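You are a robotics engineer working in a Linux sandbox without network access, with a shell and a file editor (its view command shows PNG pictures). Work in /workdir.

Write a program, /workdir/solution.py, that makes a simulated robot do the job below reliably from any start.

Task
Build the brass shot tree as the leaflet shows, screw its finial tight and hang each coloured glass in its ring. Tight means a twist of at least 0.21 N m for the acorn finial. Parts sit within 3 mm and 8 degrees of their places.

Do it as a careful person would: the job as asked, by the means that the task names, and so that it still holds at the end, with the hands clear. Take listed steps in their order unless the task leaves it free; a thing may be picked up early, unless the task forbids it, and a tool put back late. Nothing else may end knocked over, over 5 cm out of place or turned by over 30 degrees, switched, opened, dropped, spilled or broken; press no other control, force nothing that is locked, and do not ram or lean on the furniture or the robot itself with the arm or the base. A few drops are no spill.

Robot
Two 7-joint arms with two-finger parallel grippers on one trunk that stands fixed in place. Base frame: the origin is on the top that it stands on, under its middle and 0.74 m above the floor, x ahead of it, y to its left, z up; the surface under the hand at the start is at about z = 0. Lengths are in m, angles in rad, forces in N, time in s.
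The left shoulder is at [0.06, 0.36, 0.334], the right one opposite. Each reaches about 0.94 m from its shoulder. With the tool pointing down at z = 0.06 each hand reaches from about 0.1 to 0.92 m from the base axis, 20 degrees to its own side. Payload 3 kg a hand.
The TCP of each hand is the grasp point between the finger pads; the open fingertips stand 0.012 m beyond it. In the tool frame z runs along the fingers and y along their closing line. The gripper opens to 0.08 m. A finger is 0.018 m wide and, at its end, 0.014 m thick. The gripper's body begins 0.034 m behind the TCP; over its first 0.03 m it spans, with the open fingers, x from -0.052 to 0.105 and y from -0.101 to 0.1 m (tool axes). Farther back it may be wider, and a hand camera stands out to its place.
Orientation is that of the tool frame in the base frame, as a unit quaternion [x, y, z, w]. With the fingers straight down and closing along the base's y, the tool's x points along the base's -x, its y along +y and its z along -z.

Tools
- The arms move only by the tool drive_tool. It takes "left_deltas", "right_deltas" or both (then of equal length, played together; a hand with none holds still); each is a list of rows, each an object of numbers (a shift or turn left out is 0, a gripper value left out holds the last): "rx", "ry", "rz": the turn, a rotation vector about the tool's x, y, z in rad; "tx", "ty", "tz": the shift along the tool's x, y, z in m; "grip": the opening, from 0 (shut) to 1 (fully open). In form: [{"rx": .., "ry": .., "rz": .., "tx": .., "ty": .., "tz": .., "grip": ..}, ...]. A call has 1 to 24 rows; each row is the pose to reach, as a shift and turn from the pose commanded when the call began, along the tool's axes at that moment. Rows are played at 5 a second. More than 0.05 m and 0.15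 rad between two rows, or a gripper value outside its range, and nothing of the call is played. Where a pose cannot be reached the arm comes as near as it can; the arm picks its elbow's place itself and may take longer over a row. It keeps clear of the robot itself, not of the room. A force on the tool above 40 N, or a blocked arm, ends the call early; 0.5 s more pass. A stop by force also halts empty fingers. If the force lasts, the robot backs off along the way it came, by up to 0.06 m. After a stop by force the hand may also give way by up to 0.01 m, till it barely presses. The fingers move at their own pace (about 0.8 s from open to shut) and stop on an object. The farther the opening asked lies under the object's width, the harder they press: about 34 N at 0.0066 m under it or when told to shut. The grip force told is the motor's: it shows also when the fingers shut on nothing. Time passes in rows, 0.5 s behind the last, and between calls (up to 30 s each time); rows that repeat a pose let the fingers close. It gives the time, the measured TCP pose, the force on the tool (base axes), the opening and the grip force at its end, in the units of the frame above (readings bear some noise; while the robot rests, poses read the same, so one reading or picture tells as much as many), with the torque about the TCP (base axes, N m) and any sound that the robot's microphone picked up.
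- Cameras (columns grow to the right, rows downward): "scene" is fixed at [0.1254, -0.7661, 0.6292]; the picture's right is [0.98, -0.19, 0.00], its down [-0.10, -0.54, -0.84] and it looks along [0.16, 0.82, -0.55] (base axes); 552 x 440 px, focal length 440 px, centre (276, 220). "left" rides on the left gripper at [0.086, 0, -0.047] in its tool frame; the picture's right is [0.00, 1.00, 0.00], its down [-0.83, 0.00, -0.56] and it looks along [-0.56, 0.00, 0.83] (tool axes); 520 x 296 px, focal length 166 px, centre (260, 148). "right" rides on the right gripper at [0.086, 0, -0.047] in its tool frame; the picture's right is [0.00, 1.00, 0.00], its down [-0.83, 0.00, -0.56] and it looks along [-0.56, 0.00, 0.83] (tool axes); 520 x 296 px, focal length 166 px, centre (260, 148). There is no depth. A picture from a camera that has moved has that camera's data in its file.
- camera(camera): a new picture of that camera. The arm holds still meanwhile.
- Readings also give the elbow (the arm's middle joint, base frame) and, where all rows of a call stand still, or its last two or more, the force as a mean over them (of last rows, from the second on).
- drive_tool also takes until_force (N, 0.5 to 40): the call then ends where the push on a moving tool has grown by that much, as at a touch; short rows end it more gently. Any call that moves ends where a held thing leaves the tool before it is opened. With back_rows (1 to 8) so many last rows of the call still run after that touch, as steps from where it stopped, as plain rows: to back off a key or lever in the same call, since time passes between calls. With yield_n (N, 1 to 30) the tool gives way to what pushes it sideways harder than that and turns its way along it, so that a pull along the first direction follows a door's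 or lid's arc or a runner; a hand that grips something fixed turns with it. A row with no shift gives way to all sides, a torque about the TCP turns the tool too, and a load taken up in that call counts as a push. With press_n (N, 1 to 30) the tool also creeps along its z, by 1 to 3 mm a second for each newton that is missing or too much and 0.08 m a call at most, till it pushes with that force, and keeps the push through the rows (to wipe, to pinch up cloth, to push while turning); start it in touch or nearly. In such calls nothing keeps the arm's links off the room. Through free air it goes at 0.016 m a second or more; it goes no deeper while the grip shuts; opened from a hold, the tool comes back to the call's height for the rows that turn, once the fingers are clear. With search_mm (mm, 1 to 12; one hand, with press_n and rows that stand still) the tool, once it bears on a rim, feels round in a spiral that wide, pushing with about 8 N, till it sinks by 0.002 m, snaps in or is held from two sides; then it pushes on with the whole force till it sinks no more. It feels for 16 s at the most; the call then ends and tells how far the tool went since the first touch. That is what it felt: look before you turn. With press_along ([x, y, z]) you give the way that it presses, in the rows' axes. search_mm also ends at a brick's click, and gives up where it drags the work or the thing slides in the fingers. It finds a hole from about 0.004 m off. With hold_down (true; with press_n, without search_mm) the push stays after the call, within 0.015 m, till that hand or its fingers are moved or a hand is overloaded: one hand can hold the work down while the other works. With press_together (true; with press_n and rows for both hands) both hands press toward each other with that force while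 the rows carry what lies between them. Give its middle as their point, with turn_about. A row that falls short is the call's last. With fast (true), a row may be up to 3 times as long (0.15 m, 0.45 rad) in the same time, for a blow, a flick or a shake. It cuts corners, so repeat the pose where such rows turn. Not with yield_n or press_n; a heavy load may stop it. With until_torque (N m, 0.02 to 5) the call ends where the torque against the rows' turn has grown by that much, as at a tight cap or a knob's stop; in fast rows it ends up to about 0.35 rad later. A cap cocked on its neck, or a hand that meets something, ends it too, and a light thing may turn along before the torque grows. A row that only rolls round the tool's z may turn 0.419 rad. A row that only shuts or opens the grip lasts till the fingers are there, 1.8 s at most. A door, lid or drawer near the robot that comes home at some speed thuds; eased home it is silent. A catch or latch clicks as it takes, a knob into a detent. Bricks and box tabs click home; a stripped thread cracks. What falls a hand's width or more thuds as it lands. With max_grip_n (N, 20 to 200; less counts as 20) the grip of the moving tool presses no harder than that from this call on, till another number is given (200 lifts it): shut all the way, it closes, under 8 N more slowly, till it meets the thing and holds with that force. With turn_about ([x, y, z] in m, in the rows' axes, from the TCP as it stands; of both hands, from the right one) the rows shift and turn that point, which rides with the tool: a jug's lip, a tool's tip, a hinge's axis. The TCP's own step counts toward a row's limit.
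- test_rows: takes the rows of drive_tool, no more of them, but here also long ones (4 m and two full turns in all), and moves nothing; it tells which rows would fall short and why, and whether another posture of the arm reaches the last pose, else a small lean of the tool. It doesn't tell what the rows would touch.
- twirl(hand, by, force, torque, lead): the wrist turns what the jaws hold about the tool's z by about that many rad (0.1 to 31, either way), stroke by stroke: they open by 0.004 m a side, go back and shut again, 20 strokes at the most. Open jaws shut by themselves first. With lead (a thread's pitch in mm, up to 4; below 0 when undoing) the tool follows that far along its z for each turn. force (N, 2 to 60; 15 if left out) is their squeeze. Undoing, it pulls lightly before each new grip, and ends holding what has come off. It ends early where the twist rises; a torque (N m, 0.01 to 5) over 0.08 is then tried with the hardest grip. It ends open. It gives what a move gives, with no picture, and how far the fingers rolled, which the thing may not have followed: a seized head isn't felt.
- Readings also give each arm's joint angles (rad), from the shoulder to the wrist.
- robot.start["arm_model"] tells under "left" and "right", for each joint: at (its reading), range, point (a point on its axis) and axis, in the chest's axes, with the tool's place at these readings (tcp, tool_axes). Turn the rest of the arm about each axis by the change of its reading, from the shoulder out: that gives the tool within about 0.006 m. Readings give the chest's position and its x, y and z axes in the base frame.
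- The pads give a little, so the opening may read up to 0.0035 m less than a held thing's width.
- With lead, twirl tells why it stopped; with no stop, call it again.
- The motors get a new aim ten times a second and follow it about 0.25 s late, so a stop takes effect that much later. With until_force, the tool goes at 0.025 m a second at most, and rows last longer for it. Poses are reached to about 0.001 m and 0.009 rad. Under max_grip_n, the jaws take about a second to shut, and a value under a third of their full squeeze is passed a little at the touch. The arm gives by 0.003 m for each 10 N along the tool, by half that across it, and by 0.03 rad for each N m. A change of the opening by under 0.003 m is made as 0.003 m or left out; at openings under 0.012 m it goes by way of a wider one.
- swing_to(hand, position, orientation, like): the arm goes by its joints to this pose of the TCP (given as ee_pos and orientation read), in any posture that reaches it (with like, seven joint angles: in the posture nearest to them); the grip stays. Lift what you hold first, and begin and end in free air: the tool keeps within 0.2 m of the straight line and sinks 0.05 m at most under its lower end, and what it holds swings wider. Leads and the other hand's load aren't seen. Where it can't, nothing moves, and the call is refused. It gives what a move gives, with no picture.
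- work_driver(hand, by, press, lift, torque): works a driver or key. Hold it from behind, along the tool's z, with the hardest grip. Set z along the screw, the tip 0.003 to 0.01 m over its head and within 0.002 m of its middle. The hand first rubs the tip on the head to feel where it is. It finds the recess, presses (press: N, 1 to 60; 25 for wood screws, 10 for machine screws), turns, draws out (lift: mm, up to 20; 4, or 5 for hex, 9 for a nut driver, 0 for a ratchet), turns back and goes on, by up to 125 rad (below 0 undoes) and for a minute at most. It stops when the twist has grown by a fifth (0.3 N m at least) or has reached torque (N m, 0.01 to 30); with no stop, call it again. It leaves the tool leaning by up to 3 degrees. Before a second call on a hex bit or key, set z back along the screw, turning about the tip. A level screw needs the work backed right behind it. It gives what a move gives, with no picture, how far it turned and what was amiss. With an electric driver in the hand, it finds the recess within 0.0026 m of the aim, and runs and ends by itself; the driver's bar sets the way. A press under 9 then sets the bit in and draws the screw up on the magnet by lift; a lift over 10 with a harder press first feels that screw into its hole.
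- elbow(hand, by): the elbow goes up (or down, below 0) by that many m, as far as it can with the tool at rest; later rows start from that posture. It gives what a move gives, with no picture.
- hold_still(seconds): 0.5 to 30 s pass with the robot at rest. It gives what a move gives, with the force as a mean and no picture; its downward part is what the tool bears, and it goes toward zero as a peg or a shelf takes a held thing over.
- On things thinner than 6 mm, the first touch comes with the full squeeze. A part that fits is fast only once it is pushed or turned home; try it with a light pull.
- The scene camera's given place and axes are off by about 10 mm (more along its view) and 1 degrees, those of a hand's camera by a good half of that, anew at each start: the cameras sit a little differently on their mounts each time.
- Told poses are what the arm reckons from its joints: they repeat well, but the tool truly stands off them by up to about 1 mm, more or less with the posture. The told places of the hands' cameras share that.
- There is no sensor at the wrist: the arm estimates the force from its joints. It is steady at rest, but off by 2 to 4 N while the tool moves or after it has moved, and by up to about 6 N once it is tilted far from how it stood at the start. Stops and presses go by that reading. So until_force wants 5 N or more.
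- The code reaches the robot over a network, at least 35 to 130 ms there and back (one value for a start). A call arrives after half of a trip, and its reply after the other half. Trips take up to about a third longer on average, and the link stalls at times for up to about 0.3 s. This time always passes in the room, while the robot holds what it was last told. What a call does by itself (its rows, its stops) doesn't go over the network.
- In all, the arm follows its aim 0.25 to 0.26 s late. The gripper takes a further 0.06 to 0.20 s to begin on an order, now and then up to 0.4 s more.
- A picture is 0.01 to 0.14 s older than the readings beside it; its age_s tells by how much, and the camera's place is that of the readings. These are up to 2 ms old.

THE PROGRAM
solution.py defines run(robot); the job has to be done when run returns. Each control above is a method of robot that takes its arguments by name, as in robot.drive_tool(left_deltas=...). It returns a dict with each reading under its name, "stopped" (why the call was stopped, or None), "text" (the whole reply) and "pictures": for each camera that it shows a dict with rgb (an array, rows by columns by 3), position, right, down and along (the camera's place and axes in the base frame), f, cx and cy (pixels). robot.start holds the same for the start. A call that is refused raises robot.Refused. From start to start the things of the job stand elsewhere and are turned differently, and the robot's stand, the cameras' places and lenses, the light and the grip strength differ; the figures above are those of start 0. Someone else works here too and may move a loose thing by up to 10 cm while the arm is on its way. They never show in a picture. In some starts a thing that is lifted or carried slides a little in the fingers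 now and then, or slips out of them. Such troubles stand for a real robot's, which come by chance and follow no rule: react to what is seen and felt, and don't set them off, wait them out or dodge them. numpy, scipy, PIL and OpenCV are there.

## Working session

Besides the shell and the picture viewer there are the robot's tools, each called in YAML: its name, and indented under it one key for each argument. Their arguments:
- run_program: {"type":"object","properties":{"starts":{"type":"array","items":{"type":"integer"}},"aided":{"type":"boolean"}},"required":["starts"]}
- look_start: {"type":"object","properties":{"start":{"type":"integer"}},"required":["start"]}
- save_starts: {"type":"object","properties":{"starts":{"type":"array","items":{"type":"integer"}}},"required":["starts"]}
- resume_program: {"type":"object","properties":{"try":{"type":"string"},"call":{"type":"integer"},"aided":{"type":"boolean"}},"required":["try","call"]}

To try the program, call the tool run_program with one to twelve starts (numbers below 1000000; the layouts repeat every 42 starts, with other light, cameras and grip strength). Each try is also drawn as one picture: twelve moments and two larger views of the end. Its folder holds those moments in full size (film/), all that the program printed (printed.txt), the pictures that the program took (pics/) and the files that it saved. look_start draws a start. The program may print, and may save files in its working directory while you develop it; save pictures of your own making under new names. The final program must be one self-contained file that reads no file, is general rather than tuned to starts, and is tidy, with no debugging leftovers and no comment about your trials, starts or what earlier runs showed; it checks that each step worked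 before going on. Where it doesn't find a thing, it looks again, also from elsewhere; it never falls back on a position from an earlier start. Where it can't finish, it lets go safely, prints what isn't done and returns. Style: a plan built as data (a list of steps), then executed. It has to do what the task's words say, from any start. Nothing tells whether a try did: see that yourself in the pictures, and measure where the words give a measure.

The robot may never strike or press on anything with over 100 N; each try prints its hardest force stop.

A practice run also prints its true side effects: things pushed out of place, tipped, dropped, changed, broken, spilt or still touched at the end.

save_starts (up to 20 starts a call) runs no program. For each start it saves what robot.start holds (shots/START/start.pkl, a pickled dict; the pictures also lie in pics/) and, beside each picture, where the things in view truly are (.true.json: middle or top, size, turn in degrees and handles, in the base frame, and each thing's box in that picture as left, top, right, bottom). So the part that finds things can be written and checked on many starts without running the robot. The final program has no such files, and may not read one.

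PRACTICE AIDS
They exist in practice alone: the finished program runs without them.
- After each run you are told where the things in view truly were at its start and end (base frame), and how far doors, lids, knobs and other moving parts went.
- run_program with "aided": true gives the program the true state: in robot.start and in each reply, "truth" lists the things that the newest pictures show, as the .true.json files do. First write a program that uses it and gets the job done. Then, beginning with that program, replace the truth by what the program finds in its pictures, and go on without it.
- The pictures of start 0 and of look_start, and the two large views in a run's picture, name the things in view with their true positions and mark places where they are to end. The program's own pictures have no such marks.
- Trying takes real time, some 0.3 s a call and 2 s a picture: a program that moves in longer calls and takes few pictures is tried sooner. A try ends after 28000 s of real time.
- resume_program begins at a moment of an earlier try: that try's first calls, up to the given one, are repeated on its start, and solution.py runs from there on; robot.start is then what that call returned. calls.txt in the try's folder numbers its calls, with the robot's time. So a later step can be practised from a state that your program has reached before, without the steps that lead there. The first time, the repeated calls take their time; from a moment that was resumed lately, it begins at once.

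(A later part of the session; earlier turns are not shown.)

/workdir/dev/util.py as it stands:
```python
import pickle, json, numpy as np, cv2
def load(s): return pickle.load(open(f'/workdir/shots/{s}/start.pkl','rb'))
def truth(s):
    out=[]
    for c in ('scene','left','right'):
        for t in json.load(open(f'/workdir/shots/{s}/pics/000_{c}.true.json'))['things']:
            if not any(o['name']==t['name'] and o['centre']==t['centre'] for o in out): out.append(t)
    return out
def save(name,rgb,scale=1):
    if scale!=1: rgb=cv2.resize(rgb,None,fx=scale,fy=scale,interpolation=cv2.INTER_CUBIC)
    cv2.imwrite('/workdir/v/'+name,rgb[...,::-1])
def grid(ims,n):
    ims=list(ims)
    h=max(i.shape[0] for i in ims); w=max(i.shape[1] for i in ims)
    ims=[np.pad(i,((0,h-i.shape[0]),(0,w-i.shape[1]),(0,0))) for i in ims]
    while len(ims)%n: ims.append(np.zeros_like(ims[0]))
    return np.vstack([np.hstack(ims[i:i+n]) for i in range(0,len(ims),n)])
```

View /workdir/v/g9.png

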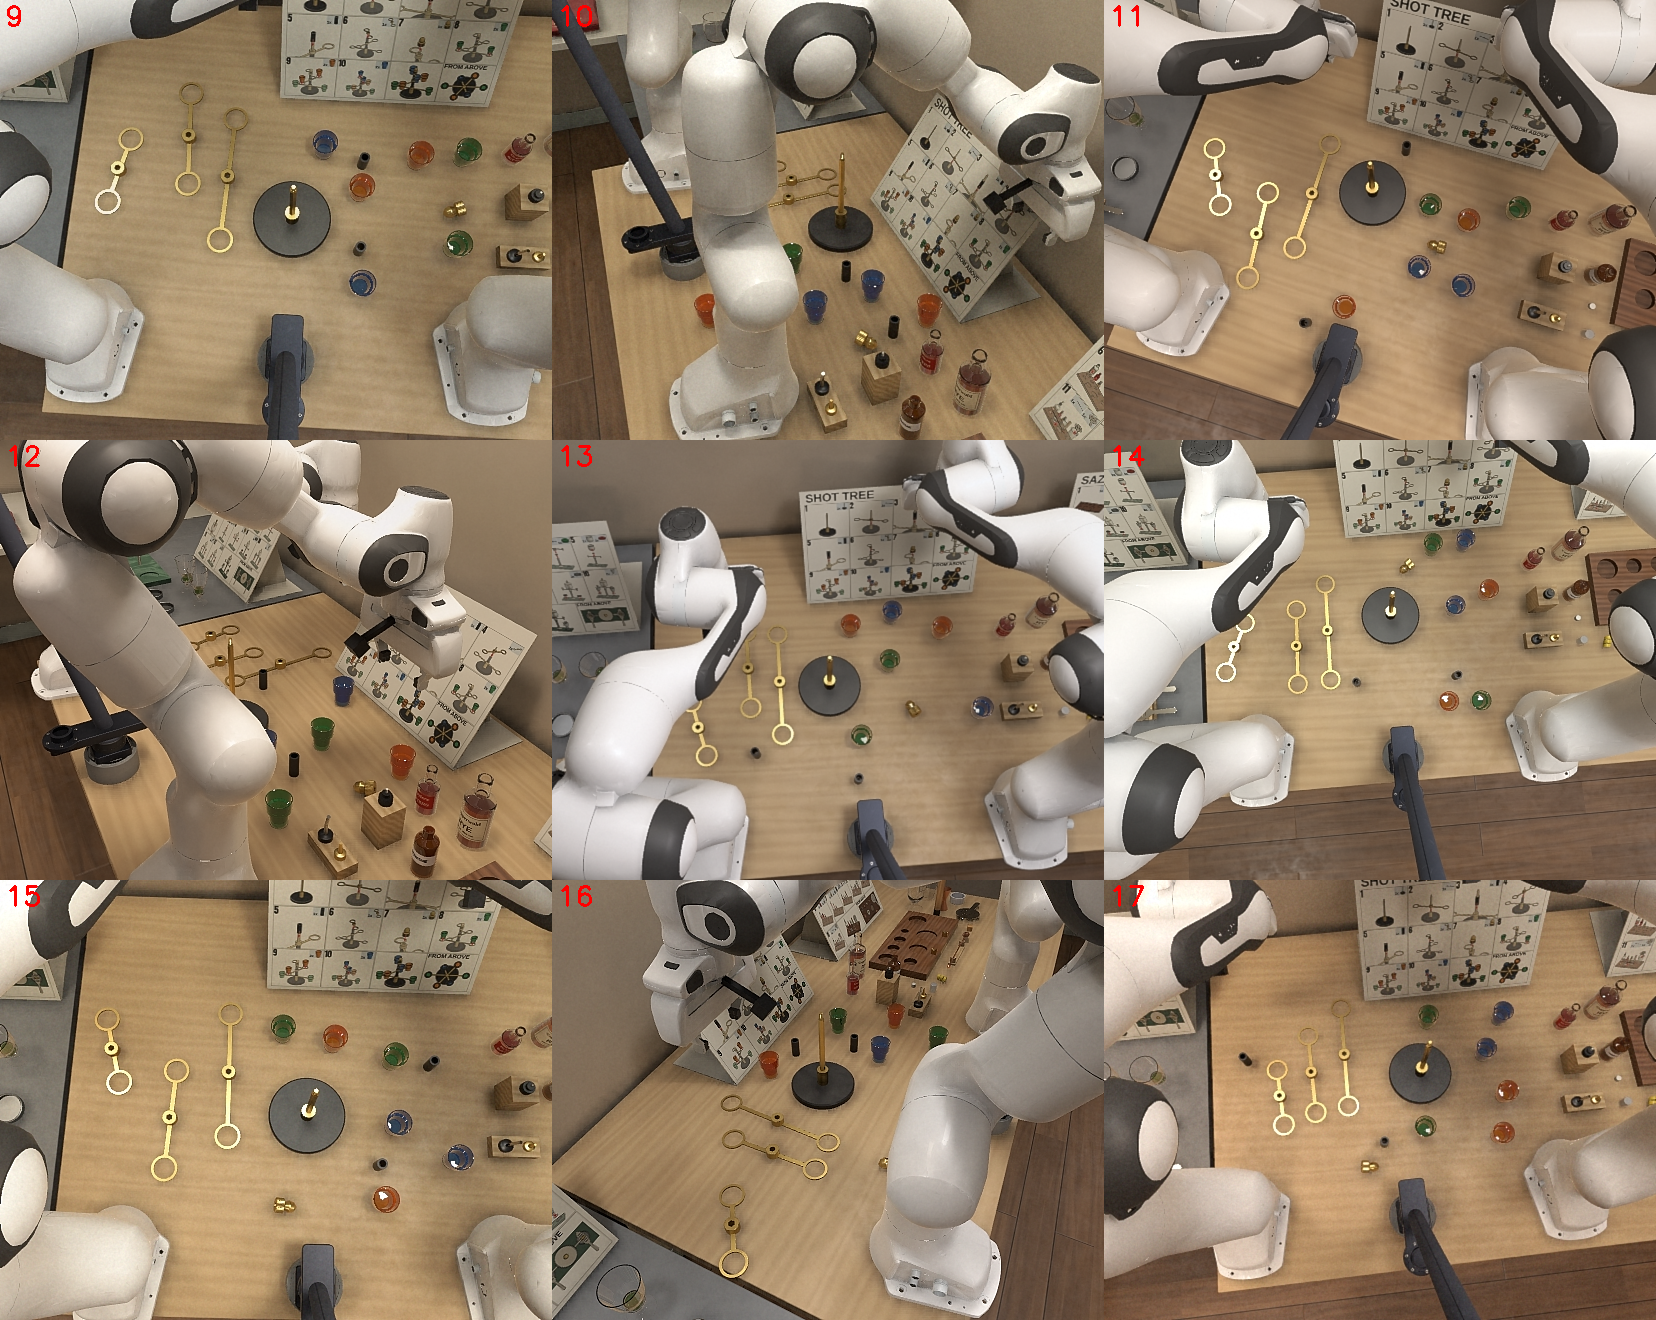

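```bash
cd /workdir/dev; cat > lay.py <<'E'
from util import *
def draw(s):
    im=np.full((260,400,3),255,np.uint8); k=300
    P=lambda x,y:(int(230-y*k),int(230-x*k))
    for y in (.36,-.36): cv2.circle(im,P(.06,y),int(.09*k),(150,150,150),1)
    cv2.circle(im,P(0,0),3,(0,0,0),-1)
    for t in truth(s):
        x,y,_=t['centre']; n=t['name']; a=np.radians(t['yaw'])
        col={'gre':(0,160,0),'ora':(255,120,0),'blu':(0,0,255),'spa':(0,0,0),'aco':(200,0,200),'tre':(90,90,90)}.get(n[:3],(180,140,0) if 'arm' in n else (255,0,0))
        if 'arm' in n or 'leaflet' in n:
            b=cv2.boxPoints(((x,y),(t['size'][0],t['size'][1]),t['yaw']))
            cv2.polylines(im,[np.array([P(*p) for p in b])],True,col,1)
        else:
            cv2.circle(im,P(x,y),int(t['size'][0]/2*k),col,-1 if n[:3]!='tre' else 1)
            if n[:3] in('tre','aco'): cv2.line(im,P(x,y),P(x+.06*np.cos(a),y+.06*np.sin(a)),col,1)
    cv2.putText(im,str(s),(5,20),0,0.7,(255,0,0),2); cv2.rectangle(im,(0,0),(399,259),(0,0,0),1)
    return im
if __name__=='__main__':
    save('lay0.png',grid([draw(s) for s in range(24)],4)); save('lay1.png',grid([draw(s) for s in range(24,44)],4))
    print([ [t['yaw'] for t in truth(s) if t['name']=='tree stand'][0] for s in range(44)])
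E
python3 lay.py
```

```text
[-88.0, 165.0, -94.0, -84.0, -90.0, 89.0, -90.0, -92.0, -87.0, 179.0, -73.0, 176.0, 2.0, -92.0, 173.0, -90.0, 90.0, -88.0, -78.0, -92.0, 0.0, -68.0, -95.0, 11.0, -85.0, -93.0, -88.0, -86.0, -82.0, -3.0, 86.0, -93.0, -86.0, -90.0, -99.0, -95.0, -11.0, -6.0, 107.0, -86.0, -91.0, 166.0, -88.0, 165.0]
```

View /workdir/v/lay0.png

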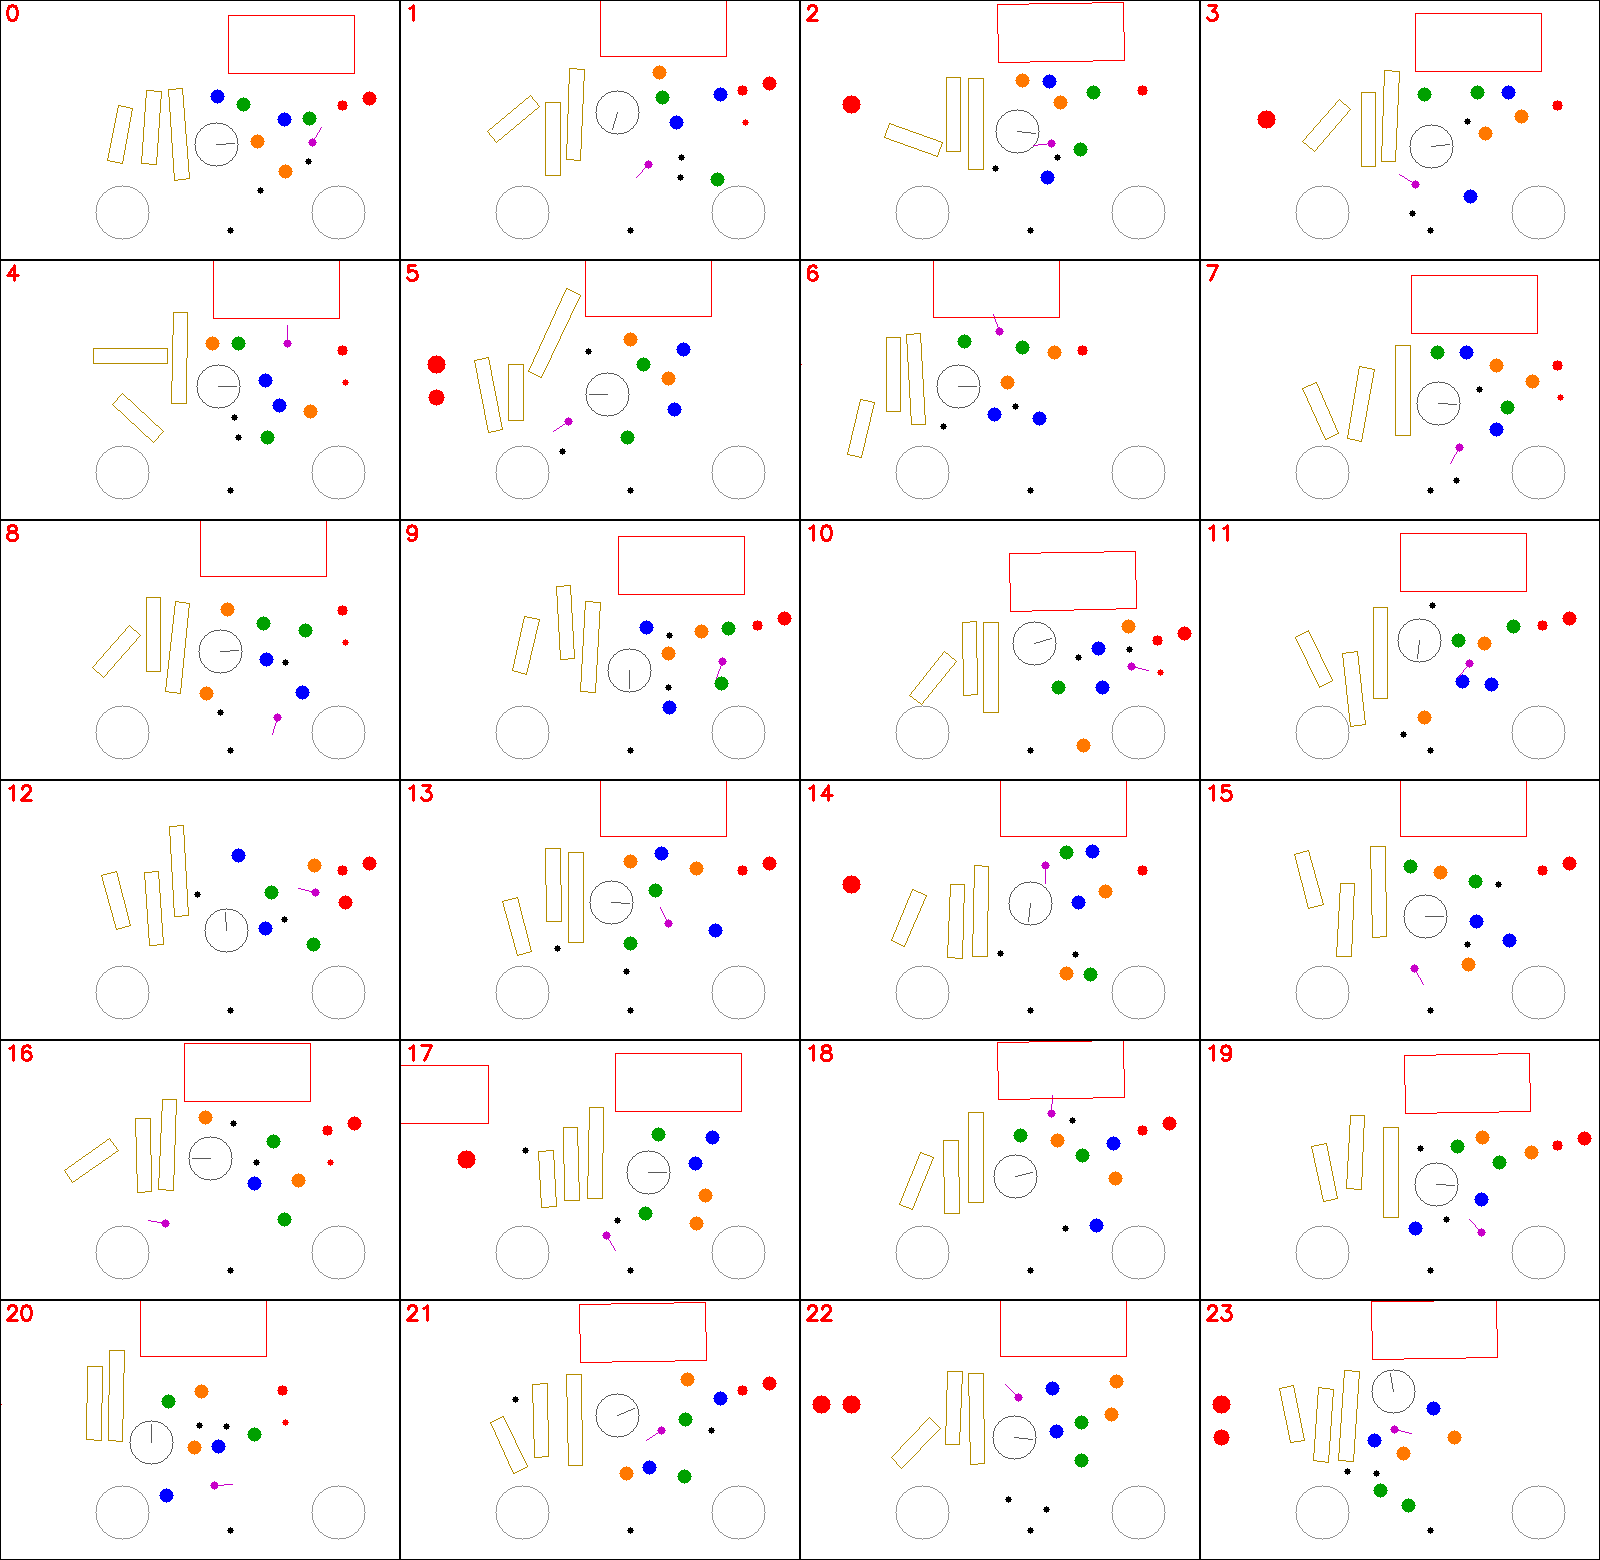

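View /workdir/v/lay1.png

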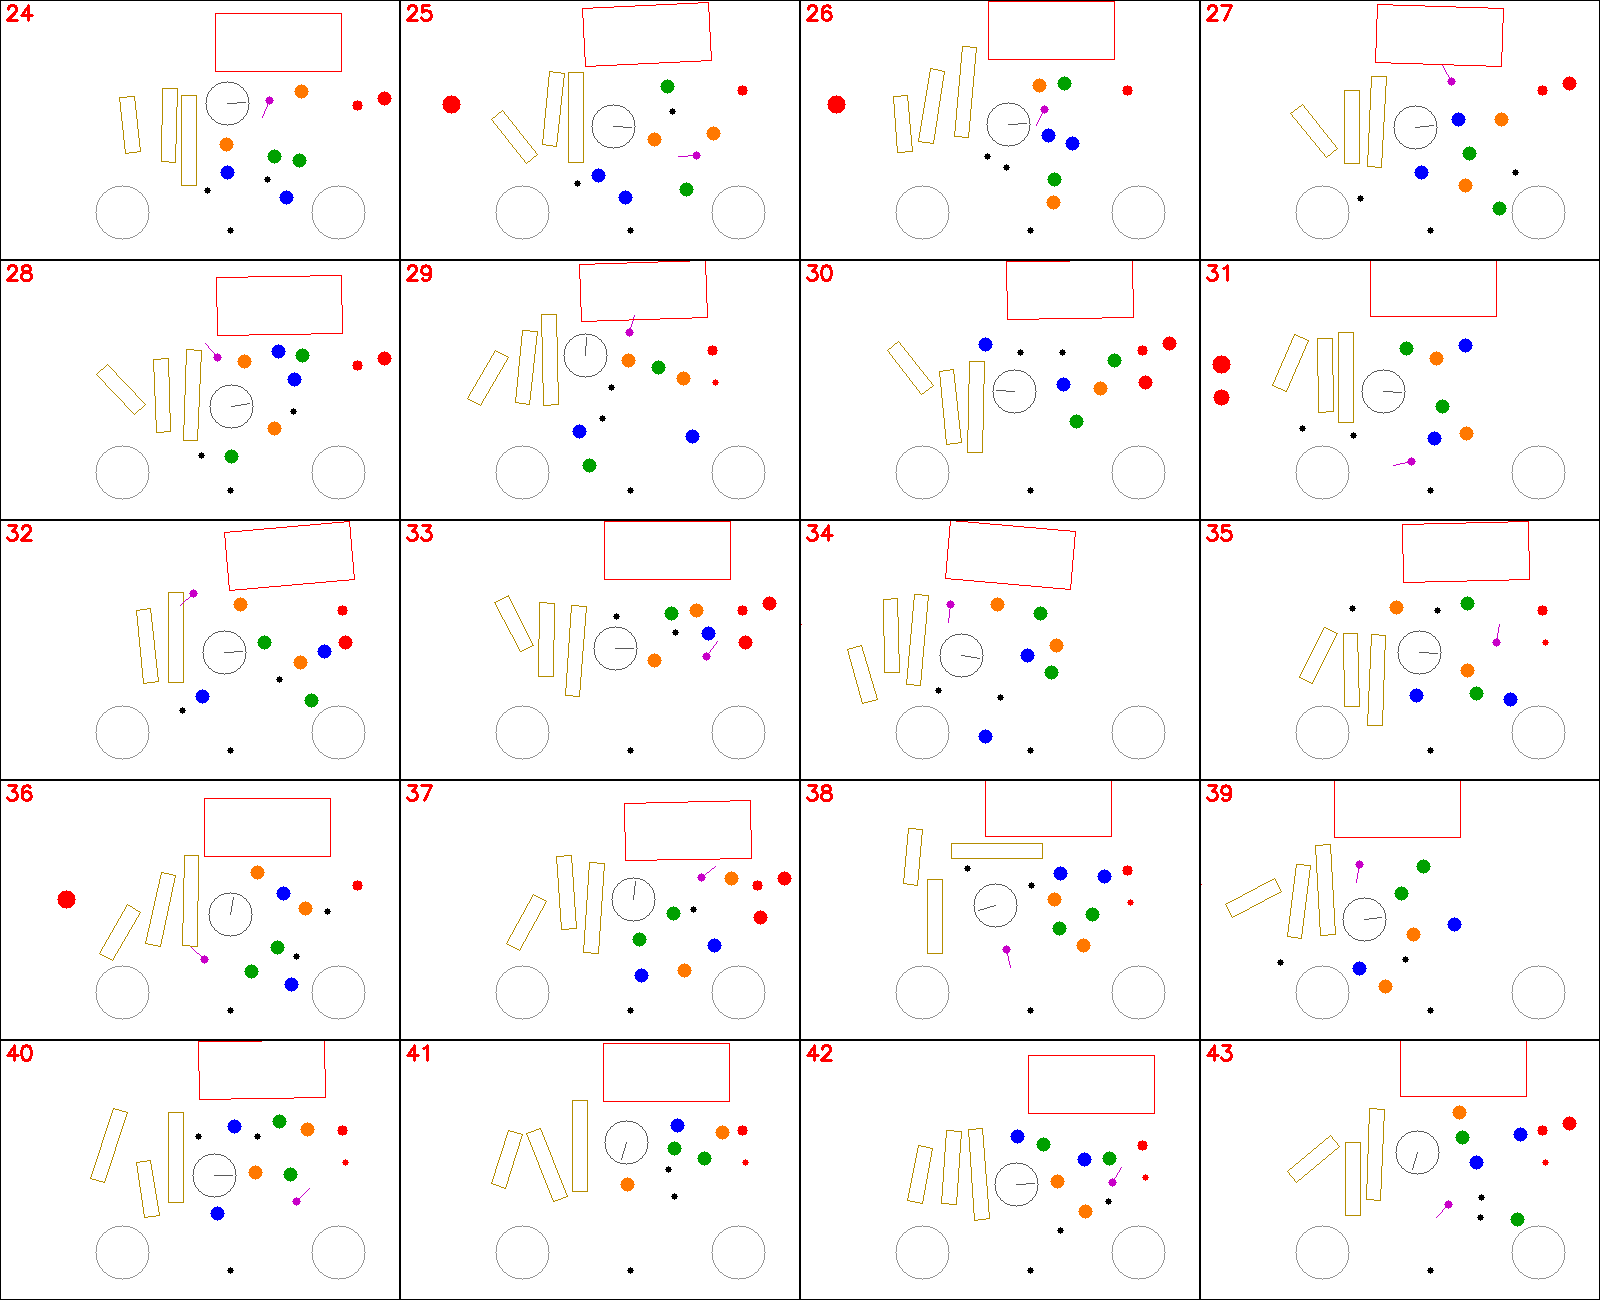

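look_start:
  start: 3

```text
clock: 0.0
left_ee_pos: [0.479, 0.2725, 0.3058]
left_orientation: [0.0, 1.0, 0.0, 0.0]
left_contact_force: [0.0, 0.0, 0.0]
left_torque: [0.0, 0.0, 0.0]
left_finger_gap: 0.08
left_finger_force: 0.0
left_joint angles: [0.11, -0.332, 0.093, 2.496, 0.037, 0.977, 0.178]
left_elbow: [0.034, 0.3551, 0.66]
right_ee_pos: [0.5613, -0.192, 0.3494]
right_orientation: [-0.001, 1.0, 0.0, 0.0]
right_contact_force: [0.0, 0.0, 0.0]
right_torque: [0.0, 0.0, 0.0]
right_finger_gap: 0.08
right_finger_force: 0.0
right_joint angles: [0.218, -0.07, 0.103, 2.107, 0.007, 1.105, 0.316]
right_elbow: [0.1169, -0.3391, 0.6552]
chest position: [0.0002, 0.0002, 0.3342]
chest axes: [[1.0, 0.0004, 0.0], [-0.0004, 1.0, 0.0], [0.0, 0.0, 1.0]]
pictures: runs/004_start3/pics/000_scene.png, runs/004_start3/pics/000_right.png, runs/004_start3/pics/000_left.png
```

View /workdir/runs/004_start3/pics/000_scene.png

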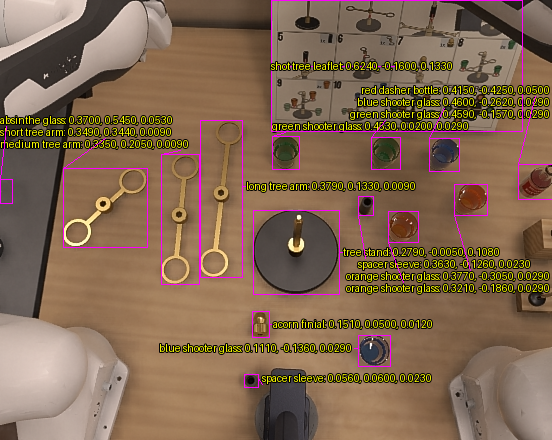

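```bash
cd /workdir; ls runs runs/*; cat shots/3/pics/000_scene.true.json; cd dev; python3 -c "
from util import *
save('s3.png',load(3)['pictures']['scene']['rgb'],3)"
```

```text
runs:
004_start3

runs/004_start3:
pics
{"time_s": 0.0, "things": [{"name": "tree stand", "centre": [0.279, -0.005, 0.108], "size": [0.15, 0.15, 0.216], "yaw": -84.0, "tilt": 0, "foot_top_z": [0.0, 0.216], "box": [253, 210, 339, 294]}, {"name": "long tree arm", "centre": [0.379, 0.133, 0.009], "size": [0.302, 0.049, 0.018], "yaw": -2.0, "tilt": 0, "foot_top_z": [0.0, 0.018], "box": [200, 120, 242, 277]}, {"name": "spacer sleeve", "centre": [0.056, 0.06, 0.023], "size": [0.021, 0.02, 0.046], "yaw": 155.0, "tilt": 0, "foot_top_z": [0.0, 0.046], "box": [244, 374, 258, 387]}, {"name": "green shooter glass", "centre": [0.453, 0.02, 0.029], "size": [0.048, 0.048, 0.058], "yaw": -34.0, "tilt": 0, "foot_top_z": [0.0, 0.058], "box": [272, 136, 299, 169]}, {"name": "green shooter glass", "centre": [0.459, -0.157, 0.029], "size": [0.048, 0.048, 0.058], "yaw": 46.0, "tilt": 0, "foot_top_z": [0.0, 0.058], "box": [371, 137, 400, 169]}, {"name": "medium tree arm", "centre": [0.335, 0.205, 0.009], "size": [0.244, 0.049, 0.018], "yaw": 0.0, "tilt": 0, "foot_top_z": [0.0, 0.018], "box": [161, 154, 199, 284]}, {"name": "spacer sleeve", "centre": [0.363, -0.126, 0.023], "size": [0.021, 0.02, 0.046], "yaw": -109.0, "tilt": 0, "foot_top_z": [0.0, 0.046], "box": [358, 196, 373, 215]}, {"name": "orange shooter glass", "centre": [0.377, -0.305, 0.029], "size": [0.048, 0.048, 0.058], "yaw": -46.0, "tilt": 0, "foot_top_z": [0.0, 0.058], "box": [454, 184, 487, 215]}, {"name": "orange shooter glass", "centre": [0.321, -0.186, 0.029], "size": [0.048, 0.048, 0.058], "yaw": -157.0, "tilt": 0, "foot_top_z": [0.0, 0.058], "box":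 [388, 211, 418, 242]}, {"name": "short tree arm", "centre": [0.349, 0.344, 0.009], "size": [0.186, 0.049, 0.018], "yaw": 139.0, "tilt": 0, "foot_top_z": [0.0, 0.018], "box": [63, 168, 147, 247]}, {"name": "blue shooter glass", "centre": [0.46, -0.262, 0.029], "size": [0.048, 0.048, 0.058], "yaw": 106.0, "tilt": 0, "foot_top_z": [0.0, 0.058], "box": [429, 138, 459, 171]}, {"name": "blue shooter glass", "centre": [0.111, -0.136, 0.029], "size": [0.048, 0.048, 0.058], "yaw": 131.0, "tilt": 0, "foot_top_z": [0.0, 0.058], "box": [358, 335, 390, 366]}, {"name": "acorn finial", "centre": [0.151, 0.05, 0.012], "size": [0.028, 0.028, 0.042], "yaw": 57.0, "tilt": 101, "foot_top_z": [-0.009, 0.033], "box": [252, 311, 269, 337]}, {"name": "shot tree leaflet", "centre": [0.624, -0.16, 0.133], "size": [0.42, 0.193, 0.265], "yaw": -90.0, "tilt": 0, "foot_top_z": [0.0, 0.265], "box": [271, 0, 522, 131]}, {"name": "absinthe glass", "centre": [0.37, 0.545, 0.053], "size": [0.062, 0.06, 0.105], "yaw": -90.0, "tilt": 0, "foot_top_z": [0.0, 0.105], "box": [0, 179, 12, 203]}, {"name": "red dasher bottle", "centre": [0.415, -0.425, 0.05], "size": [0.038, 0.038, 0.1], "yaw": -90.0, "tilt": 0, "foot_top_z": [0.0, 0.1], "box": [518, 164, 552, 199]}]}
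```

View /workdir/v/s3.png

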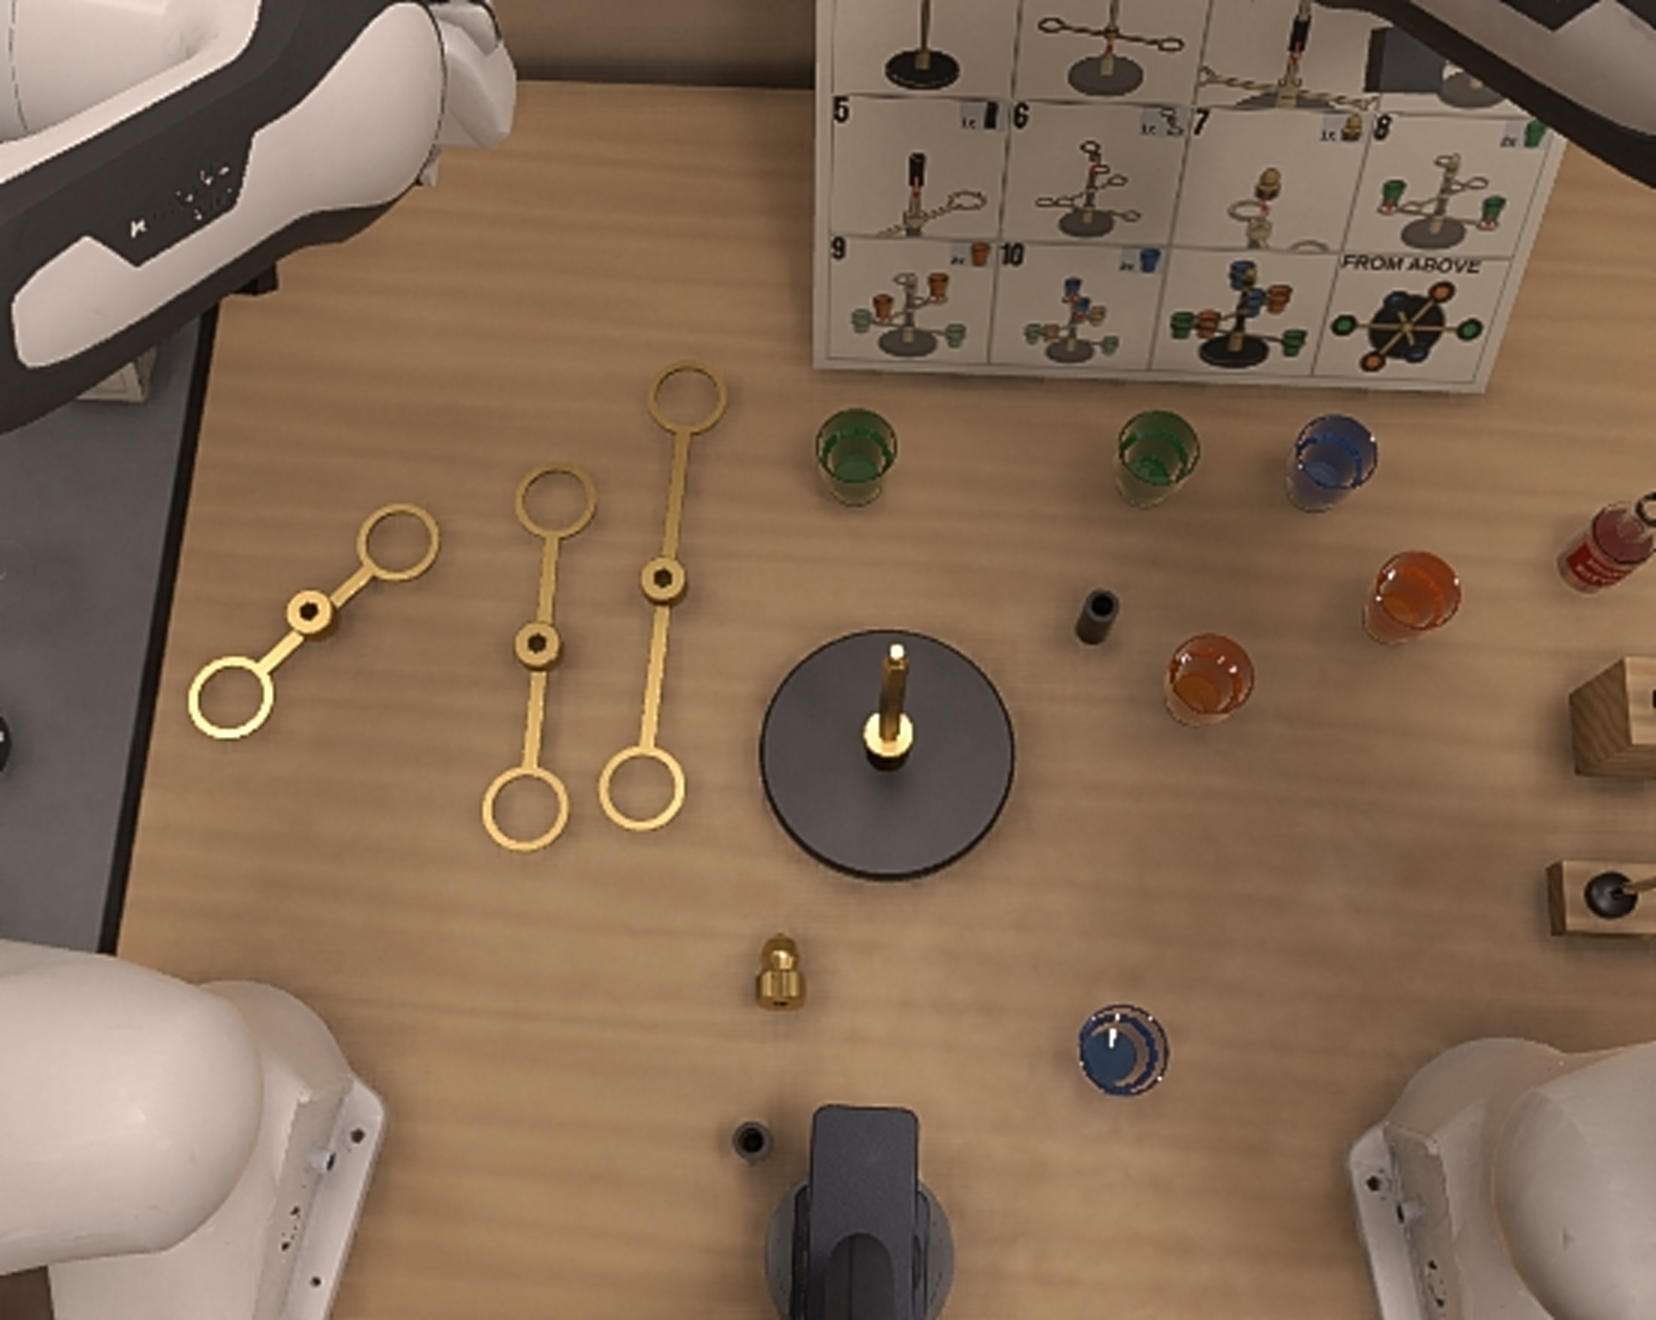

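```bash
cd /workdir; cat > dev/base0.py <<'E'
import numpy as np, cv2, pickle, os, time
from scipy.spatial.transform import Rotation as Rot
DOWN = np.diag([-1., 1., -1.])
def Rz(a): return Rot.from_rotvec([0,0,a]).as_matrix()
def Ry(a): return Rot.from_rotvec([0,a,0]).as_matrix()
def ori(yaw=0., tilt=0.):
    """tilt>0: fingers swing forward (camera below); tilt<0: fingers swing back (camera above)"""
    return Rz(yaw) @ Ry(-tilt) @ DOWN
CAM = np.array([0.086,0,-0.047])
class Bot:
    def __init__(s, robot):
        s.r=robot; s.last=dict(robot.start); s.log=[]
        s.cmd={h:s.pose(h) for h in ('left','right')}
    def upd(s,rep):
        s.last.update(rep); return rep
    def pose(s,h):
        return np.array(s.last[h+'_ee_pos']), Rot.from_quat(s.last[h+'_orientation']).as_matrix()
    def go(s,h,p=None,R=None,grip=None,v=0.04,w=0.13,hold=0,**kw):
        p0,R0=s.cmd[h]
        p=p0 if p is None else np.array(p,float); R=R0 if R is None else R
        rv=Rot.from_matrix(R0.T@R).as_rotvec()
        n=int(max(1,np.ceil(np.linalg.norm(p-p0)/v),np.ceil(np.linalg.norm(rv)/w)))
        way=[(p0+(p-p0)*k/n,R0@Rot.from_rotvec(rv*k/n).as_matrix()) for k in range(1,n+1)]+[(p,R)]*hold
        for i in range(0,len(way),24):
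            pc,Rc=s.cmd[h]; rows=[]
            for pk,Rk in way[i:i+24]:
                t=Rc.T@(pk-pc); r=Rot.from_matrix(Rc.T@Rk).as_rotvec()
                row=dict(zip(('tx','ty','tz','rx','ry','rz'),map(float,[*t,*r])))
                if grip is not None: row['grip']=float(grip/0.08)
                rows.append(row)
            rep=s.upd(s.r.drive_tool(**{h+'_deltas':rows},**kw))
            s.cmd[h]=way[i:i+24][-1]
            if rep['stopped'] or np.linalg.norm(s.pose(h)[0]-s.cmd[h][0])>0.004:
                s.cmd[h]=s.pose(h); break
        pm,Rm=s.pose(h)
        print(h,'go',np.round(p,4),'err mm',np.round((pm-p)*1e3,1),'deg',np.round(np.degrees(Rot.from_matrix(Rm@R.T).as_rotvec()),2),'F',rep[h+'_contact_force'],'gap',rep[h+'_finger_gap'],rep[h+'_finger_force'],'stop',rep['stopped'],'t',rep['clock'])
        return rep
    def look(s,cam,tag=''):
        rep=s.upd(s.r.camera(camera=cam))
        s.log.append((tag,cam,rep)); return rep['pictures'][cam]
    def dump(s): pickle.dump(s.log,open('log.pkl','wb'))
def find(robot,name):
    return [t for t in robot.start['truth'] if t['name']==name]
E
cat > dev/e1.py <<'E'
def run(robot):
    print(os.getcwd(), [a for a in dir(robot)])
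    b=Bot(robot)
    L=np.array(find(robot,'shot tree leaflet')[0]['centre'])
    S=np.array(find(robot,'tree stand')[0]['centre'])
    t=time.time()
    rep=b.go('left',[0.40,0.45,0.35]); print(time.time()-t, rep['text'], list(rep.keys()), list(rep.get('pictures',{}).keys()))
    R=ori(0,np.radians(26))
    b.go('right',[0.45,-0.16,0.35])
    n=np.array([-0.87,0,0.5])
    for z in (0.2,0.13,0.07):
        for dy in (0.1,-0.1):
            P=np.array([L[0]-0.0965+z*0.577,L[1]+dy,z])+n*0.145
            b.go('right',P-R@CAM,R); b.look('right','leaflet')
    b.go('right',[0.45,-0.16,0.35])
    b.go('right',[S[0],S[1],0.35],ori(0,0)); b.look('right','stand')
    b.go('right',[S[0],S[1],0.24],ori(0,0)); b.look('right','stand')
    b.go('right',[S[0]+0.05,S[1],0.25],ori(0,-0.3)); b.look('right','stand')
    b.look('scene')
    b.go('right',[0.4,-0.3,0.35],ori(0,0))
    A=np.array(find(robot,'medium tree arm')[0]['centre'])
    b.go('left',[A[0],A[1],0.2]); b.look('left','arm')
    b.go('left',[A[0],A[1],0.06]); b.look('left','arm')
    b.go('left',[A[0],A[1],0.025]); b.look('left','arm')
    b.go('left',[A[0],A[1],0.3])
    print(b.last['text'])
    b.dump()
E
cat dev/base0.py dev/e1.py > solution.py
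```

```text
(no output)
```

run_program:
  starts: [3]
  aided: true

```text
start 3: the program ran to its end; ended at 34 s after 30 calls; force stops 0; side effects: none; picture: runs/005_start3/film.png
truly, at the start (base frame, m): tree stand middle [0.279, -0.005, 0.108], turned -84.0 degrees; long tree arm middle [0.379, 0.133, 0.009], turned -2.0 degrees; spacer sleeve middle [0.056, 0.06, 0.023], turned 155.0 degrees; green shooter glass middle [0.453, 0.02, 0.029], turned -34.0 degrees; green shooter glass middle [0.459, -0.157, 0.029], turned 46.0 degrees; medium tree arm middle [0.335, 0.205, 0.009], turned 0.0 degrees; spacer sleeve middle [0.363, -0.126, 0.023], turned -109.0 degrees; orange shooter glass middle [0.377, -0.305, 0.029], turned -46.0 degrees; orange shooter glass middle [0.321, -0.186, 0.029], turned -157.0 degrees; short tree arm middle [0.349, 0.344, 0.009], turned 139.0 degrees; blue shooter glass middle [0.46, -0.262, 0.029], turned 106.0 degrees; blue shooter glass middle [0.111, -0.136, 0.029], turned 131.0 degrees; acorn finial middle [0.151, 0.05, 0.012], turned 57.0 degrees; shot tree leaflet middle [0.624, -0.16, 0.133], turned -90.0 degrees; absinthe glass middle [0.37, 0.545, 0.053], turned -90.0 degrees; red dasher bottle middle [0.415, -0.425, 0.05], turned -90.0 degrees
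truly, at the end (base frame, m): tree stand middle [0.279, -0.005, 0.108], turned -84.0 degrees; long tree arm middle [0.379, 0.133, 0.009], turned -2.0 degrees; spacer sleeve middle [0.056, 0.06, 0.023], turned 155.0 degrees; green shooter glass middle [0.453, 0.02, 0.029], turned -34.0 degrees; green shooter glass middle [0.459, -0.157, 0.029], turned 46.0 degrees; medium tree arm middle [0.335, 0.205, 0.009], turned 0.0 degrees; spacer sleeve middle [0.363, -0.126, 0.023], turned -109.0 degrees; orange shooter glass middle [0.377, -0.305, 0.029], turned -46.0 degrees; orange shooter glass middle [0.321, -0.186, 0.029], turned -157.0 degrees; short tree arm middle [0.349, 0.344, 0.009], turned 139.0 degrees; blue shooter glass middle [0.46, -0.262, 0.029], turned 106.0 degrees; blue shooter glass middle [0.111, -0.136, 0.029], turned 131.0 degrees; acorn finial middle [0.151, 0.05, 0.012], turned 57.0 degrees; mist pump middle [0.31, -0.435, 0.057], turned -90.0 degrees; red dasher bottle middle [0.415, -0.425, 0.05], turned -90.0 degrees; pump holder middle [0.31, -0.435, 0.039], turned -90.0 degrees
-0.5, -1.6, 1.2] gap 0.08 0.1 stop None t 7.2
right go [ 0.5743 -0.06    0.198 ] err mm [ 0.3 -0.8  0.7] deg [ 0.03 -0.13 -0.11] F [0.4, -1.4, 0.4] gap 0.08 0.1 stop None t 9.8
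right go [ 0.5743 -0.26    0.198 ] err mm [-0.1  0.   0.4] deg [-0.11 -0.13 -0.03] F [0.2, -1.4, 1.0] gap 0.08 0.1 stop None t 12.5
right go [ 0.5396 -0.06    0.138 ] err mm [ 0.5 -1.  -0.4] deg [-0.09 -0.13 -0.14] F [0.5, -1.4, 1.0] gap 0.08 0.0 stop None t 15.1
right go [ 0.5396 -0.26    0.138 ] err mm [0.2 0.2 0.3] deg [-0.11 -0.02 -0.03] F [-0.4, -2.1, -0.1] gap 0.08 0.1 stop None t 17.7
right go [ 0.45 -0.16  0.35] err mm [ 0.2 -0.1 -0.7] deg [-0.09 -0.13 -0.14] F [0.1, -1.2, 1.3] gap 0.08 0.1 stop None t 20.6
right go [ 0.279 -0.005  0.35 ] err mm [ 0.2 -0.3  0.1] deg [-0.23 -0.11 -0.23] F [1.5, -1.3, 0.0] gap 0.08 0.1 stop None t 22.4
right go [ 0.279 -0.005  0.24 ] err mm [ 0.6 -0.5 -0.5] deg [ 0.    0.   -0.23] F [0.0, -0.8, 1.4] gap 0.08 0.0 stop None t 23.7
right go [ 0.329 -0.005  0.25 ] err mm [ 0.7 -0.1  0.4] deg [0.24 0.06 0.08] F [0.8, -1.0, 0.8] gap 0.08 0.0 stop None t 25.0
right go [ 0.4  -0.3   0.35] err mm [ 0.5 -0.5  0. ] deg [0.11 0.   0.11] F [0.4, -2.1, -0.1] gap 0.08 0.2 stop None t 27.4
left go [0.335 0.205 0.2  ] err mm [-0.6  0.5  0.1] deg [0.11 0.   0.11] F [-0.6, 0.3, 0.7] gap 0.08 0.1 stop None t 29.8
left go [0.335 0.205 0.06 ] err mm [0.  0.1 0.1] deg [0.11 0.11 0.11] F [-1.9, 0.6, 0.1] gap 0.08 0.0 stop None t 31.3
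left go [0.335 0.205 0.025] err mm [-0.2 -0.8  0.3] deg [0.   0.   0.11] F [-1.7, 0.3, 0.4] gap 0.08 0.0 stop None t 32.1
left go [0.335 0.205 0.3  ] err mm [ 0.1  0.1 -0.2] deg [ 0.   -0.11  0.11] F [-0.6, 0.4, -0.7] gap 0.08 0.0 stop None t 34.3
clock: 34.3
left_ee_pos: [0.3351, 0.2051, 0.2998]
left_orientation: [-0.001, 1.0, 0.0, 0.001]
left_contact_force: [-0.6, 0.4, -0.7]
left_torque: [-0.07, -0.16, 0.04]
left_finger_gap: 0.08
left_finger_force: 0.0
left_joint angles: [0.211, -0.75, 0.298, 2.806, 0.229, 1.073, 0.323]
left_elbow: [-0.0998, 0.369, 0.6191]
right_ee_pos: [0.4004, -0.3003, 0.35]
right_orientation: [-0.001, 1.0, -0.001, 0.0]
right_contact_force: [0.3, -0.4, 0.0]
right_torque: [0.23, 0.1, 0.0]
right_finger_gap: 0.08
right_finger_force: 0.0
right_joint angles: [0.435, -0.674, -0.23, 2.635, -0.157, 1.173, 0.312]
right_elbow: [-0.0539, -0.4339, 0.6308]
left joints allow a turn about the tool's z of: [5.061, -2.269]
chest position: [0.0002, 0.0002, 0.3342]
chest axes: [[1.0, 0.0001, 0.0], [-0.0001, 1.0, 0.0], [0.0, 0.0, 1.0]]
```

```bash
cd /workdir/runs/005_start3; ls . pics film; head -c 3500 printed.txt; cat calls.txt | head -20
```

```text
.:
calls.txt
film
film.png
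log.pkl
pics
printed.txt
solution.py

film:
00_0s.png
01_7s.png
02_7s.png
03_12s.png
04_18s.png
05_18s.png
06_24s.png
07_24s.png
08_25s.png
09_31s.png
10_31s.png
11_34s.png

pics:
000_left.json
000_left.png
000_right.json
000_right.png
000_scene.json
000_scene.png
004_right.json
004_right.png
007_right.json
007_right.png
009_right.json
009_right.png
012_right.json
012_right.png
014_right.json
014_right.png
017_right.json
017_right.png
020_right.json
020_right.png
023_right.json
023_right.png
025_right.json
025_right.png
026_scene.json
026_scene.png
029_left.json
029_left.png
032_left.json
032_left.png
034_left.json
034_left.png
/workdir/runs/005_start3 ['Refused', '__class__', '__delattr__', '__dict__', '__dir__', '__doc__', '__eq__', '__firstlineno__', '__format__', '__ge__', '__getattr__', '__getattribute__', '__getstate__', '__gt__', '__hash__', '__init__', '__init_subclass__', '__le__', '__lt__', '__module__', '__ne__', '__new__', '__reduce__', '__reduce_ex__', '__repr__', '__setattr__', '__sizeof__', '__static_attributes__', '__str__', '__subclasshook__', '__weakref__', '_answer', '_n', 'start']
left go [0.4  0.45 0.35] err mm [-0.8  0.6  0.9] deg [-0.23 -0.23  0.  ] F [-1.1, 0.9, 0.0] gap 0.08 0.1 stop None t 1.6
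0.8456325531005859 clock: 1.6
left_ee_pos: [0.3992, 0.4506, 0.3509]
left_orientation: [0.0, 1.0, -0.002, 0.002]
left_contact_force: [-1.1, 0.9, 0.0]
left_torque: [-0.08, -0.17, 0.06]
left_finger_gap: 0.08
left_finger_force: 0.1
left_joint angles: [-0.073, -0.648, -0.169, 2.623, -0.106, 1.159, -0.166]
left_elbow: [-0.0658, 0.3651, 0.6351]
right_ee_pos: [0.5613, -0.1919, 0.3494]
right_orientation: [-0.001, 1.0, 0.0, 0.0]
right_contact_force: [0.3, -1.1, -0.4]
right_torque: [0.12, 0.03, 0.03]
right_finger_gap: 0.08
right_finger_force: 0.0
right_joint angles: [0.218, -0.07, 0.103, 2.105, 0.009, 1.105, 0.316]
right_elbow: [0.1169, -0.3391, 0.6552]
left joints allow a turn about the tool's z of: [4.363, -3.316]
chest position: [0.0002, 0.0002, 0.3342]
chest axes: [[1.0, 0.0, 0.0], [0.0, 1.0, 0.0], [0.0, 0.0, 1.0]] ['stopped', 'text', 'clock', 'left_ee_pos', 'left_orientation', 'left_contact_force', 'left_torque', 'left_finger_gap', 'left_finger_force', 'left_joint angles', 'left_elbow', 'right_ee_pos', 'right_orientation', 'right_contact_force', 'right_torque', 'right_finger_gap', 'right_finger_force', 'right_joint angles', 'right_elbow', "left joints allow a turn about the tool's z of", 'chest position', 'chest axes', 'truth', 'pictures'] []
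right go [ 0.45 -0.16  0.35] err mm [-0.4 -0.4 -0.4] deg [-0.11 -0.34 -0.  ] F [0.8, -0.8, 0.2] gap 0.08 0.0 stop None t 2.8
right go [ 0.6146 -0.06    0.268 ] err mm [-0.2 -0.9 -0.2] deg [-0.11 -0.02 -0.03] F [-0.6, -2.4, 0.9] gap 0.08 0.2 stop None t 4.7
right go [ 0.6146 -0.26    0.268 ] err mm [ 0.1  0.4 -0.3] deg [-0.09 -0.13 -0.14] F [-0.5, -1.6, 1.2] gap 0.08 0.1 stop None t 7.2
right go [ 0.5743 -0.06    0.198 ] err mm [ 0.3 -0.8  0.7] deg [ 0.03 -0.13 -0.11] F [0.4, -1.4, 0.4] gap 0.08 0.1 stop None t 9.8
right go [ 0.5743 -0.26    0.198 ] err mm [-0.1  0.   0.4] deg [-0.11 -0.13 -0.03] F [0.2, -1.4, 1.0] gap 0.08 0.1 stop None t 12.5
right go [ 0.5396 -0.06    0.138 ] err mm [ 0.5 -1.  -0.4] deg [-0.09 -0.13 -0.14] F [0.5, -1.4, 1.0] gap 0.08 0.0 stop None t 15.1
right go [ 0.5396 -0.26    0.138 ] err mm [0.2 0.2 0.3] deg [-0.11 -0.02 -0.03] F [-0.4, -2.1, -0.1] gap 0.08 0.1 stop None t 17.7
right go [ 0.45 -0.16  0.35] err mm [ 0.2 -0.1 -0.7] deg [-0.09 -0.13 -0.14] F [0.1, -1.2, 1.3] gap 0.08 0.1 stop None t 20.6
right go [ 0.279 -0.005  0.35 ] err mm [ 0.2 -0.3  0.1] deg [-0.23 -0.11 -0.23] F [1.5, -1.3, 0.0] gap 0.08 0.1 stop None t 22.4
right go [ 0.279 -0.005  0.24 ] err mm [ 0.6 -0.5 -0.5] deg [ 0.    0.   -0.23] F [0.0, -0.8, 1.4] gap 0.08 0.0 stop None t 23.7
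right go [ 0.329 -0.005  0.25 ] err mm [ 0.7 -0.1  0.4] deg [0.24 0.06 0.08] F [0.8, -1.0, 0.8] gap 0.08 0.0 stop None t 25.0
right go [ 0.4  -0.3   0.35] err mm [ 0.5 -0.5  0. ] deg [0.11 0.   0.11] F [0.4, -2.1, -0.1] gap 0.08 0.2 stop None t 27.4
left go [0.335 0.205 0.2  ] err mm [-0.6  0.5  0.1] deg [0.11 0.   0.11] F [-0.6, 0.3, 0.7]1 1.6 s drive_tool
2 2.8 s drive_tool
3 4.7 s drive_tool
4 4.8 s camera
5 7.2 s drive_tool
6 7.3 s camera
7 9.8 s drive_tool
8 9.9 s camera
9 12.5 s drive_tool
10 12.6 s camera
11 15.1 s drive_tool
12 15.2 s camera
13 17.7 s drive_tool
14 17.8 s camera
15 20.6 s drive_tool
16 22.4 s drive_tool
17 22.5 s camera
18 23.7 s drive_tool
19 23.8 s camera
20 25.0 s drive_tool
```

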